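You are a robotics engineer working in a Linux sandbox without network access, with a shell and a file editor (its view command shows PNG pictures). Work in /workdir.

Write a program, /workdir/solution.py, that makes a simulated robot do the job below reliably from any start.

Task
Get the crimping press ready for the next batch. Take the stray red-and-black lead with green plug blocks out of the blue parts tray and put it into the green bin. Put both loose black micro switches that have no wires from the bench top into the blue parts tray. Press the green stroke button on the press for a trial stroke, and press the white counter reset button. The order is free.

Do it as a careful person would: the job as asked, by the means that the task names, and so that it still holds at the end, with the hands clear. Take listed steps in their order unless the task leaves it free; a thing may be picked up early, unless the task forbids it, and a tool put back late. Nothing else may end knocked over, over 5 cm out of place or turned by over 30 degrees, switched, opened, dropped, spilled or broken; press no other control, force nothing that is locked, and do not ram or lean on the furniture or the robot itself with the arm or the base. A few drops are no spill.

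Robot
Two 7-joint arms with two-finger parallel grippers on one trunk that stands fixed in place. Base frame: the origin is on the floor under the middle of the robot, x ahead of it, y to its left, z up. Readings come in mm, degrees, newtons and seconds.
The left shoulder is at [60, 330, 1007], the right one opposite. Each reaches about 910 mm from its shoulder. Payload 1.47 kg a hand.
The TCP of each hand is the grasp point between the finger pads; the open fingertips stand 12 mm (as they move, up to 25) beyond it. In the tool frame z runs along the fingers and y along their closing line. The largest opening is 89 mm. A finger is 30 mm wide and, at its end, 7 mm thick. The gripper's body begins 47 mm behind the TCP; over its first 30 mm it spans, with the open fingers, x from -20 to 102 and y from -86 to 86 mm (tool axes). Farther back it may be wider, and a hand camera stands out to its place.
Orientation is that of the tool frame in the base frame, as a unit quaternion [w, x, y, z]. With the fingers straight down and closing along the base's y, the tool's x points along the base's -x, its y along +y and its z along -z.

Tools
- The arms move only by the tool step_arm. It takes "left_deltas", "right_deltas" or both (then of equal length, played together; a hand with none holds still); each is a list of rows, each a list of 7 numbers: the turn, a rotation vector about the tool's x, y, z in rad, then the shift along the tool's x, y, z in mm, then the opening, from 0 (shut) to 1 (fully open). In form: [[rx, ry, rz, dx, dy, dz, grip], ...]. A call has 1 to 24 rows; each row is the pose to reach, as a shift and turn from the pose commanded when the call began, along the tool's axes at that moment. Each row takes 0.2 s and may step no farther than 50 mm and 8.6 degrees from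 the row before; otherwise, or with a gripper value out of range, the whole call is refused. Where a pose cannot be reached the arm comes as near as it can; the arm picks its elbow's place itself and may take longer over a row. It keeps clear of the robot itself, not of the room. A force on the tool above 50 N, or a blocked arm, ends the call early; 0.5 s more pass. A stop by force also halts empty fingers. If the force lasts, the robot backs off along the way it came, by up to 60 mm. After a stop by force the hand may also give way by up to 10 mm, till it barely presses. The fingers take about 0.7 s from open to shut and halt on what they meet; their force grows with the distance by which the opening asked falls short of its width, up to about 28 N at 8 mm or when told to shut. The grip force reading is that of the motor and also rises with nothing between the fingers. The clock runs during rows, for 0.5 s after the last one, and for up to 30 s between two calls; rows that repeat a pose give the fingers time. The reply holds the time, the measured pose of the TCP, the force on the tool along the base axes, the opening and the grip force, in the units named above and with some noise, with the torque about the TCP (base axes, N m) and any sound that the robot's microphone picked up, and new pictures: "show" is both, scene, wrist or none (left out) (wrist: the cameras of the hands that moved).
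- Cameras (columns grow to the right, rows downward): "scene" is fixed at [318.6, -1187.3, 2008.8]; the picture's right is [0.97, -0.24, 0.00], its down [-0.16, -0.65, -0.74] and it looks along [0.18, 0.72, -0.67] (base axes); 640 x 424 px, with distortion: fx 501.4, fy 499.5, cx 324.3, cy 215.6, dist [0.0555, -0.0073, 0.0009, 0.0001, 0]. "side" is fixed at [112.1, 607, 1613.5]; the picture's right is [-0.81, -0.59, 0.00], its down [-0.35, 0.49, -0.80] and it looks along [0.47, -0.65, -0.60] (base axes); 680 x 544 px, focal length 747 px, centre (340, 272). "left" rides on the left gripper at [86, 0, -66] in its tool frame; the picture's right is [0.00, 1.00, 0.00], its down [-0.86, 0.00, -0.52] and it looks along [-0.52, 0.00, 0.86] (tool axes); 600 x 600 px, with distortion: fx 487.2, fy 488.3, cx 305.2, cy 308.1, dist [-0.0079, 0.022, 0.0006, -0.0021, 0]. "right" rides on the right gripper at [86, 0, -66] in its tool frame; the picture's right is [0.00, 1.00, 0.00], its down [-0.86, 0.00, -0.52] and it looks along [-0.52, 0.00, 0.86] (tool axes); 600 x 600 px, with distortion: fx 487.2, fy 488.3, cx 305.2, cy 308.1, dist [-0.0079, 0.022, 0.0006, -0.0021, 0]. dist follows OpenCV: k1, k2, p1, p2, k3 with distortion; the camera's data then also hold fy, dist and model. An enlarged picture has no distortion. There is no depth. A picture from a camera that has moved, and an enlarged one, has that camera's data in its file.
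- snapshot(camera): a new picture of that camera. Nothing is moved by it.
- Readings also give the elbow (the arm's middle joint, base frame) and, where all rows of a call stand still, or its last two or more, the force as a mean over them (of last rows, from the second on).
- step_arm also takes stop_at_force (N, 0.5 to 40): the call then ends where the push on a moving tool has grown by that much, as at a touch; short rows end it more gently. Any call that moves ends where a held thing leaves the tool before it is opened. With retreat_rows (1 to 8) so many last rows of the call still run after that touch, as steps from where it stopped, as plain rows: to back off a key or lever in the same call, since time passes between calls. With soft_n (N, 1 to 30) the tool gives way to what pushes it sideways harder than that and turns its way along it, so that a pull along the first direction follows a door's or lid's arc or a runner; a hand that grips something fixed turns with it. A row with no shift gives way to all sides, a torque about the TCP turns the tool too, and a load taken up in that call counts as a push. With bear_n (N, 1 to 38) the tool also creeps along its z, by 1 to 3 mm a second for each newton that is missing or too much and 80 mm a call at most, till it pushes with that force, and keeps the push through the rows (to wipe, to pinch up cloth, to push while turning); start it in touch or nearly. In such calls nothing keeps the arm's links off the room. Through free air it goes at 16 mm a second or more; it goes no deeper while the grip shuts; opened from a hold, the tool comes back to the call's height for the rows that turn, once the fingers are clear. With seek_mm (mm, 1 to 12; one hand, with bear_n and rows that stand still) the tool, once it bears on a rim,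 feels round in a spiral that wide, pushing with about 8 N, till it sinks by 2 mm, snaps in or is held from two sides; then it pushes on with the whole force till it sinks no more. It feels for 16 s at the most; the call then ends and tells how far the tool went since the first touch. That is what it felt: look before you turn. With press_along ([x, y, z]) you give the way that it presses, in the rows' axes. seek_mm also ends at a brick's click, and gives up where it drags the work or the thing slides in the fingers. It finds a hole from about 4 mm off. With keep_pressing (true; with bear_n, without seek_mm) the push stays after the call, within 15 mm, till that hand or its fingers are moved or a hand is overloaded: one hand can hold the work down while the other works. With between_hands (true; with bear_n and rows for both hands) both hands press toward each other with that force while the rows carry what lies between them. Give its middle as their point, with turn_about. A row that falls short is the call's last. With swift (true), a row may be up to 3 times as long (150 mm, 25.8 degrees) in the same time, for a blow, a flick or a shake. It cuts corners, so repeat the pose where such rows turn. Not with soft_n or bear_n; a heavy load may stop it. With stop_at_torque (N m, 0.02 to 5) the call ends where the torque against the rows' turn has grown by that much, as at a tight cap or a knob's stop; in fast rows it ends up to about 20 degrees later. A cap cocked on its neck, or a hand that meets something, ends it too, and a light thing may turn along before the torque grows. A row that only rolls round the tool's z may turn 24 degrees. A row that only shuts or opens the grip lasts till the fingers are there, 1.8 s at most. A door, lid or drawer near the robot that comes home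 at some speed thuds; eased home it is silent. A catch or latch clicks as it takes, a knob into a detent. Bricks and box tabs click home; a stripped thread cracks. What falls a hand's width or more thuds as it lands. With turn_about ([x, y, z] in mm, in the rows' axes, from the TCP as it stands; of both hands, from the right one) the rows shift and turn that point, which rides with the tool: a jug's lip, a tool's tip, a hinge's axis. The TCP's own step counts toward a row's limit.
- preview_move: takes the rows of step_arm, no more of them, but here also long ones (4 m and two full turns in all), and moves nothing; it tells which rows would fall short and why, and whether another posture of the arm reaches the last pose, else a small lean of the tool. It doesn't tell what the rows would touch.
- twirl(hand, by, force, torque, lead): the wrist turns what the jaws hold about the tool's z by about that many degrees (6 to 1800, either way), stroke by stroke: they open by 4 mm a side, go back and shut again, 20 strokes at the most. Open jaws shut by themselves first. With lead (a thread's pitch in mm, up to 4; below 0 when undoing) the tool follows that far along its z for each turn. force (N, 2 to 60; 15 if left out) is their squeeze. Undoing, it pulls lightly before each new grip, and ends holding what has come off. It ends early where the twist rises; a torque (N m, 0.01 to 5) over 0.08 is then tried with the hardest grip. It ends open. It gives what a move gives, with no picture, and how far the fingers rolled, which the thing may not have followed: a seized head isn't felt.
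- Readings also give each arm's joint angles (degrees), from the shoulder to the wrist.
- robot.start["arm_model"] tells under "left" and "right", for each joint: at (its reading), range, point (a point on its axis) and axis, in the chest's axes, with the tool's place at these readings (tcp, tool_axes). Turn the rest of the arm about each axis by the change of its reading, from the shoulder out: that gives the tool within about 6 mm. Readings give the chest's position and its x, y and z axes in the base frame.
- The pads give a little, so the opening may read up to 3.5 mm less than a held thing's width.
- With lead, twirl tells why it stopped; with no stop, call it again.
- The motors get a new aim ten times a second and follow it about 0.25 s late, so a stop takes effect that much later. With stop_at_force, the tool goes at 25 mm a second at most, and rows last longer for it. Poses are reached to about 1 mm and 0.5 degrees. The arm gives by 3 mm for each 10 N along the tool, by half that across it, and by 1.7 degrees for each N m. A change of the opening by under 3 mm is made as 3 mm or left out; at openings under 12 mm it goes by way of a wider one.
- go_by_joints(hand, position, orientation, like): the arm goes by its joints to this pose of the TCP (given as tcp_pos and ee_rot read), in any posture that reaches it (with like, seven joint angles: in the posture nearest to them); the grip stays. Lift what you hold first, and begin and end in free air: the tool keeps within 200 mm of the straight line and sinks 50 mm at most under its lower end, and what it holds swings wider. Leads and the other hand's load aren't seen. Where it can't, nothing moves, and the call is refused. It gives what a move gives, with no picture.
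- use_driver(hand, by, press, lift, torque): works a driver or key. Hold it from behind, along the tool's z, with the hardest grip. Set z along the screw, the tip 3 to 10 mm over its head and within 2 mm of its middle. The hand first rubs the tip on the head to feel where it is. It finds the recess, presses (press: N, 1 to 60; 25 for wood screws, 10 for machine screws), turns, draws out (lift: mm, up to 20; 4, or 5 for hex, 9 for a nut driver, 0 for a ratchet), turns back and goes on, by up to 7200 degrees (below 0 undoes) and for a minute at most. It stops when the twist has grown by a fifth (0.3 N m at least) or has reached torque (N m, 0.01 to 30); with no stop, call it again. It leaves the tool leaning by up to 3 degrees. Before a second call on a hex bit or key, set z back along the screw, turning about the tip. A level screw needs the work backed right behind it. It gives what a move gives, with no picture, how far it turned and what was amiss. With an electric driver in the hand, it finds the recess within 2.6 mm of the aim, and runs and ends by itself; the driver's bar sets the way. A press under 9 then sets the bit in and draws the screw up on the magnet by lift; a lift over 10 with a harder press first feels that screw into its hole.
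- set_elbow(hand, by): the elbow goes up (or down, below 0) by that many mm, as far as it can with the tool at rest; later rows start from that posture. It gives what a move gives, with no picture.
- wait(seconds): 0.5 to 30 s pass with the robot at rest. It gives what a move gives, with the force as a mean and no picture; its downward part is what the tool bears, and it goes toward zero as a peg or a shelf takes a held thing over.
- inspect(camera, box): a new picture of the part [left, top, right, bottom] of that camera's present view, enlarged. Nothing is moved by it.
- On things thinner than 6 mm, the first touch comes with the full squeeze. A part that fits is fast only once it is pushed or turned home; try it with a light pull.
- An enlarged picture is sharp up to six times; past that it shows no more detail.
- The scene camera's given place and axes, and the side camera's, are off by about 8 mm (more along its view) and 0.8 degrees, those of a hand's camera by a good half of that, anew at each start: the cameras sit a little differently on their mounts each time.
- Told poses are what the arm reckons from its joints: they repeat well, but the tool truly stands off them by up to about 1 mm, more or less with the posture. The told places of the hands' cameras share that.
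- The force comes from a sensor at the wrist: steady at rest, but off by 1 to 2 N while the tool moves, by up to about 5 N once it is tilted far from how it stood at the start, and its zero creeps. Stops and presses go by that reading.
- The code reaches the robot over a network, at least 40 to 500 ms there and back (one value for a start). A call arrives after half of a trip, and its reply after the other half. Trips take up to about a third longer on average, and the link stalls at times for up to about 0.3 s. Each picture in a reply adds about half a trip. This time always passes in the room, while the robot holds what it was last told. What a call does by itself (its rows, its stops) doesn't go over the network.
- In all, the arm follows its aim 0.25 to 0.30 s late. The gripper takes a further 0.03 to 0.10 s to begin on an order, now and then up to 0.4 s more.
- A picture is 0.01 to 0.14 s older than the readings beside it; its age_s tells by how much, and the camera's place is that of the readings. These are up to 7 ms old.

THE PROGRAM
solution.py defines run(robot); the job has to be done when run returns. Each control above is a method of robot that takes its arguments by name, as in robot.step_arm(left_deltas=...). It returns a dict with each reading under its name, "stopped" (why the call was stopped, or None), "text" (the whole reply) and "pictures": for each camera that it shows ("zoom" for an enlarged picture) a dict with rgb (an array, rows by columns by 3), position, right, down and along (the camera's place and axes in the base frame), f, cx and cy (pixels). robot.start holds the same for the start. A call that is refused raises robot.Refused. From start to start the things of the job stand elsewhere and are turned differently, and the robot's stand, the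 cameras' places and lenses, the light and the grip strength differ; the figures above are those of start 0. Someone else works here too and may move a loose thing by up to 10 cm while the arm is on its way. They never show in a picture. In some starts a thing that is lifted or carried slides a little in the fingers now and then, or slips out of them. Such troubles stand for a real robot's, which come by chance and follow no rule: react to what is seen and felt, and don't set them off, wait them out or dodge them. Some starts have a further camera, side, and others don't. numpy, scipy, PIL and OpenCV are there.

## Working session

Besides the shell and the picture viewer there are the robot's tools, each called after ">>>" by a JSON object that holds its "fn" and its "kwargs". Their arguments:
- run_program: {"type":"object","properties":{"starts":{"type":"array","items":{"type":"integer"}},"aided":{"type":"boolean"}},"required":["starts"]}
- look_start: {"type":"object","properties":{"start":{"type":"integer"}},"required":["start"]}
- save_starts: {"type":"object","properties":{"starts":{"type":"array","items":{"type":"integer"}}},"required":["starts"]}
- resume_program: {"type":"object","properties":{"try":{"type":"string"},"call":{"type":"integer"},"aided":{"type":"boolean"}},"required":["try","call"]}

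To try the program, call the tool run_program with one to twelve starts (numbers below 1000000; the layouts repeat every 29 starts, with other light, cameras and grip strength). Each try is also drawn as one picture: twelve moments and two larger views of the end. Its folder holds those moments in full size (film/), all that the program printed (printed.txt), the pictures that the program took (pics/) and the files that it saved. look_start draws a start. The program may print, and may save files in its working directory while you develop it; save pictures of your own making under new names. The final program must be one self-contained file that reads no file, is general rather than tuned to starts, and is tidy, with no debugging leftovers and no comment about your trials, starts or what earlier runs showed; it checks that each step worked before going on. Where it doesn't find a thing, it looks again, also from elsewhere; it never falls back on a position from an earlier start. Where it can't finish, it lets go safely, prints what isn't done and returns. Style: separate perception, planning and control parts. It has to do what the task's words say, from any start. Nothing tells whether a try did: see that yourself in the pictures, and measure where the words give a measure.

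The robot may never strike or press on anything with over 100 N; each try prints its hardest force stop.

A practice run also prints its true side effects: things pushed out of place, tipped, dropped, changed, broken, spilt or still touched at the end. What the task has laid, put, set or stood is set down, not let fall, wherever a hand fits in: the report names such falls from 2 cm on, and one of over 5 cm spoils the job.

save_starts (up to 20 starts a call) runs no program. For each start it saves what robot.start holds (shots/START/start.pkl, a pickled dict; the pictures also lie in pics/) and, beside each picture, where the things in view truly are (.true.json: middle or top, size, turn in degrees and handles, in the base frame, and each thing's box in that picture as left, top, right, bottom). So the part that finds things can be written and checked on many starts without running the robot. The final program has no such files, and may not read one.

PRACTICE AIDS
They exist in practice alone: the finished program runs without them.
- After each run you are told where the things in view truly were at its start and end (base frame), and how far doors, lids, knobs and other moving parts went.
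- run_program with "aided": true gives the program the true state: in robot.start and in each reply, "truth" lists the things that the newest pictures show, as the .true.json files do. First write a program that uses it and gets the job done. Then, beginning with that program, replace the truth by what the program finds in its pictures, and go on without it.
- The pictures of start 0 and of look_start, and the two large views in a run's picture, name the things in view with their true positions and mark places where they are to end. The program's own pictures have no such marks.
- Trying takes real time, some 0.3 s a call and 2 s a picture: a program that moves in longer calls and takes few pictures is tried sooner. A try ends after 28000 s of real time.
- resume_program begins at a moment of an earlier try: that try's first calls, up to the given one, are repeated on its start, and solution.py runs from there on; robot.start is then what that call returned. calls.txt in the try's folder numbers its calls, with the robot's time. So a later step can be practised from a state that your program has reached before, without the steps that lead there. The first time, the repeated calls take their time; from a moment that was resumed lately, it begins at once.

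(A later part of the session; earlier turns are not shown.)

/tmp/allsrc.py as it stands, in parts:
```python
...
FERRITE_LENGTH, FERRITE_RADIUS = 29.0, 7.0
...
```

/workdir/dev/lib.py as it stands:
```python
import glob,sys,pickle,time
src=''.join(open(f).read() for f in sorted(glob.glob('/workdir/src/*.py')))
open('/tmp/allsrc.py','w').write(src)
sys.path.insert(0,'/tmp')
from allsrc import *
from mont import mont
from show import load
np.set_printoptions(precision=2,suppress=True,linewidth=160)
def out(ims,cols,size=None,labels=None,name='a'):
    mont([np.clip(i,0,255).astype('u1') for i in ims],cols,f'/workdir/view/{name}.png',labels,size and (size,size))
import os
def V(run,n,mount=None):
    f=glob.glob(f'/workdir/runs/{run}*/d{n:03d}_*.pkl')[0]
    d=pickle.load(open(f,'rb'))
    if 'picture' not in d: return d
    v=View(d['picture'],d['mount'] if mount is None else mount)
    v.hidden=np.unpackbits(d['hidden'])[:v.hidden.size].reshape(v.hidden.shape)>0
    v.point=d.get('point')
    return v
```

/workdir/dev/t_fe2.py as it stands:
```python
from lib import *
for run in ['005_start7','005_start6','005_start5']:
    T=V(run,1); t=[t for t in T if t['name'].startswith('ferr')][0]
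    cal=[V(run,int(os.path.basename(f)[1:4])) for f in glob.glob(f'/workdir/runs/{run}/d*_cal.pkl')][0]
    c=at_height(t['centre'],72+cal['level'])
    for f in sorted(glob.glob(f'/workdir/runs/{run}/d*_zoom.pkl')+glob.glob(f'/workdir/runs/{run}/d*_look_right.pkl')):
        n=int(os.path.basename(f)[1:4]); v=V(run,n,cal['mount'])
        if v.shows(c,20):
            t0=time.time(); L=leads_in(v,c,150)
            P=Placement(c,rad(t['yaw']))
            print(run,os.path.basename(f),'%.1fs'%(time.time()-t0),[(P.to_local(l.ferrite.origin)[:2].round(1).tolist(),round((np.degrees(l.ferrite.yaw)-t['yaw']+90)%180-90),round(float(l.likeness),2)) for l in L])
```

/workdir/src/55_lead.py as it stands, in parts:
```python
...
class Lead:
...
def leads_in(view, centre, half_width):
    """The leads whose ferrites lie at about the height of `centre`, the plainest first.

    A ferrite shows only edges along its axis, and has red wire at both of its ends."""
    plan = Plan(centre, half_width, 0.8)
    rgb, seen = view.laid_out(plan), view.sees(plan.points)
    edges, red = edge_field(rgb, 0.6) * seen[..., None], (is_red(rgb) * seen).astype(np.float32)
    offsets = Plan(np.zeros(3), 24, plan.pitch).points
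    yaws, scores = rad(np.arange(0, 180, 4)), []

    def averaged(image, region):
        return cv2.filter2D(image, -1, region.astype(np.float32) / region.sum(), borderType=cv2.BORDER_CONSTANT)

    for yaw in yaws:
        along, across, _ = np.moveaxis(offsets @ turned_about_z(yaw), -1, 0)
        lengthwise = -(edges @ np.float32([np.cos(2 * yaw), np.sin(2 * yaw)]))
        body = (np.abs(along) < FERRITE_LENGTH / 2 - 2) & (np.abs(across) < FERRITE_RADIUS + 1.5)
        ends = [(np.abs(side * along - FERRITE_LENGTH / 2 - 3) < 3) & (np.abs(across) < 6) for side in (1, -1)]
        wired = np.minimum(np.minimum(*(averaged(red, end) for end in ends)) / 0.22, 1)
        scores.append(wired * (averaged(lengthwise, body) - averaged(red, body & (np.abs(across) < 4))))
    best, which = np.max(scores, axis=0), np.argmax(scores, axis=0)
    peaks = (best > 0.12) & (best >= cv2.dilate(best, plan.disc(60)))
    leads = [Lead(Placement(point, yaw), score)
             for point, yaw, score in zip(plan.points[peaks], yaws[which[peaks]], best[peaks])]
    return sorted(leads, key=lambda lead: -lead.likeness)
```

```bash
cd /workdir && python3 - <<'EOF'
s=open('src/55_lead.py').read()
s=s.replace('''        wired = np.minimum(np.minimum(*(averaged(red, end) for end in ends)) / 0.22, 1)
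        scores.append(wired * (averaged(lengthwise, body) - averaged(red, body & (np.abs(across) < 4))))
''','''        faces = (np.abs(np.abs(along) - FERRITE_LENGTH / 2) < 1.5) & (np.abs(across) < FERRITE_RADIUS)
        wired = np.minimum(np.minimum(*(averaged(red, end) for end in ends)) / 0.22, 1)
        scores.append(wired * (averaged(lengthwise, body) - 0.4 * averaged(lengthwise, faces)
                               - 0.6 * averaged(red, body & (np.abs(across) < 4))))
''')
open('src/55_lead.py','w').write(s)
EOF
cd dev; python3 t_fe2.py | cut -c1-150; cat /tmp/wire.txt
```

```text
005_start7 d010_look_right.pkl 2.4s []
005_start7 d011_look_right.pkl 2.3s [([1.6, -2.4], -4, 0.73)]
005_start7 d012_look_right.pkl 2.3s [([-1.0, -0.4], 0, 0.74)]
005_start7 d013_look_right.pkl 2.3s [([-1.9, -2.7], 4, 0.72), ([48.8, 22.6], 44, 0.23)]
005_start7 d031_look_right.pkl 2.2s [([-0.9, -2.2], 4, 0.78), ([42.0, 18.4], 40, 0.26)]
005_start7 d032_zoom.pkl 2.0s [([-0.2, -2.5], 0, 0.77), ([47.5, 21.4], 40, 0.27)]
005_start7 d033_look_right.pkl 2.1s [([1.8, 0.1], 0, 0.7), ([-38.0, -0.2], -20, 0.24)]
005_start7 d034_zoom.pkl 2.2s [([3.3, -0.5], 0, 0.72), ([-36.2, -0.0], -20, 0.24)]
005_start6 d010_look_right.pkl 2.2s []
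005_start6 d011_look_right.pkl 2.1s [([-1.0, -0.5], -2, 0.74), ([43.3, 23.4], 42, 0.24)]
005_start6 d012_look_right.pkl 2.1s [([-2.5, -0.1], -2, 0.73), ([-45.9, 2.4], 2, 0.25), ([29.8, 13.9], 30, 0.24)]
005_start6 d013_look_right.pkl 2.1s [([-3.2, -2.4], 6, 0.68), ([-51.3, 9.7], -2, 0.14)]
005_start6 d018_look_right.pkl 1.9s []
005_start6 d033_look_right.pkl 2.0s [([-0.4, -1.5], -2, 0.67), ([-57.5, -0.2], 6, 0.31), ([44.5, 24.7], 38, 0.25)]
005_start6 d034_zoom.pkl 2.2s [([-0.4, -1.5], -2, 0.66), ([-57.5, -0.2], 6, 0.29), ([44.5, 24.7], 42, 0.26)]
005_start6 d035_look_right.pkl 2.2s [([0.8, -0.2], 2, 0.72), ([-58.9, 3.6], 6, 0.29)]
005_start6 d036_zoom.pkl 2.2s [([0.8, -0.2], 2, 0.73), ([-58.9, 3.6], 6, 0.33)]
005_start5 d012_look_right.pkl 2.2s [([-60.8, -0.9], 10, 0.27)]
005_start5 d014_look_right.pkl 2.2s [([-1.8, -0.2], -2, 0.74)]
005_start5 d015_look_right.pkl 1.9s [([-3.1, -1.4], 6, 0.62), ([31.7, 12.3], 26, 0.23), ([-58.4, 10.2], 6, 0.17)]
[[ 501. -146.  755.]
 [ 430. -361.  753.]]
27 [1, 4] [np.float64(2.0), np.float64(3.0)]
    d019_zoom.pkl TRUE 0.57 0.00 up[0. 0. 1.]
    d020_zoom.pkl TRUE 0.57 0.00 up[0. 0. 1.]
    d020_zoom.pkl false 0.37 0.00 up[0. 1. 0.]
    d020_zoom.pkl false 0.36 0.00 up[0. 0. 1.]
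    d021_zoom.pkl TRUE 0.60 0.00 up[0. 0. 1.]
    d023_zoom.pkl TRUE 0.61 0.16 up[0. 0. 1.]
    d024_zoom.pkl TRUE 0.61 0.13 up[0. 0. 1.]
    d025_zoom.pkl TRUE 0.62 0.25 up[0. 0. 1.]
    d026_zoom.pkl TRUE 0.69 0.01 up[0. 0. 1.]
    d028_zoom.pkl TRUE 0.63 0.00 up[0. 0. 1.]
    d029_zoom.pkl TRUE 0.63 0.00 up[0. 0. 1.]
    d029_zoom.pkl false 0.36 0.00 up[0. 1. 0.]
    d030_zoom.pkl TRUE 0.62 0.00 up[0. 0. 1.]
    d030_zoom.pkl false 0.37 0.00 up[0. 1. 0.]
    d030_zoom.pkl false 0.37 0.01 up[ 0. -1.  0.]
[[ 388. -218.  753.]
 [ 370. -266.  753.]]
31 [0, 3] [np.float64(3.0), np.float64(3.0)]
    d019_zoom.pkl TRUE 0.68 0.00 up[0. 0. 1.]
    d021_zoom.pkl TRUE 0.70 0.00 up[0. 0. 1.]
    d022_zoom.pkl TRUE 0.73 0.00 up[0. 0. 1.]
    d024_zoom.pkl TRUE 0.67 0.01 up[0. 0. 1.]
    d026_zoom.pkl TRUE 0.72 0.01 up[0. 0. 1.]
    d027_zoom.pkl TRUE 0.69 0.00 up[0. 0. 1.]
    d031_zoom.pkl TRUE 0.71 0.00 up[0. 0. 1.]
    d032_zoom.pkl TRUE 0.75 0.00 up[0. 0. 1.]
[[ 450.  175.  753.]
 [ 537. -194.  753.]]
26 [4, 2] [np.float64(6.0), np.float64(3.0)]
    d022_zoom.pkl TRUE 0.72 0.00 up[0. 0. 1.]
    d023_zoom.pkl TRUE 0.75 0.00 up[0. 0. 1.]
    d026_zoom.pkl TRUE 0.70 0.01 up[0. 0. 1.]
    d027_zoom.pkl TRUE 0.76 0.00 up[0. 0. 1.]
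    d030_zoom.pkl TRUE 0.71 0.14 up[0. 0. 1.]
    d031_zoom.pkl TRUE 0.75 0.26 up[0. 0. 1.]
```

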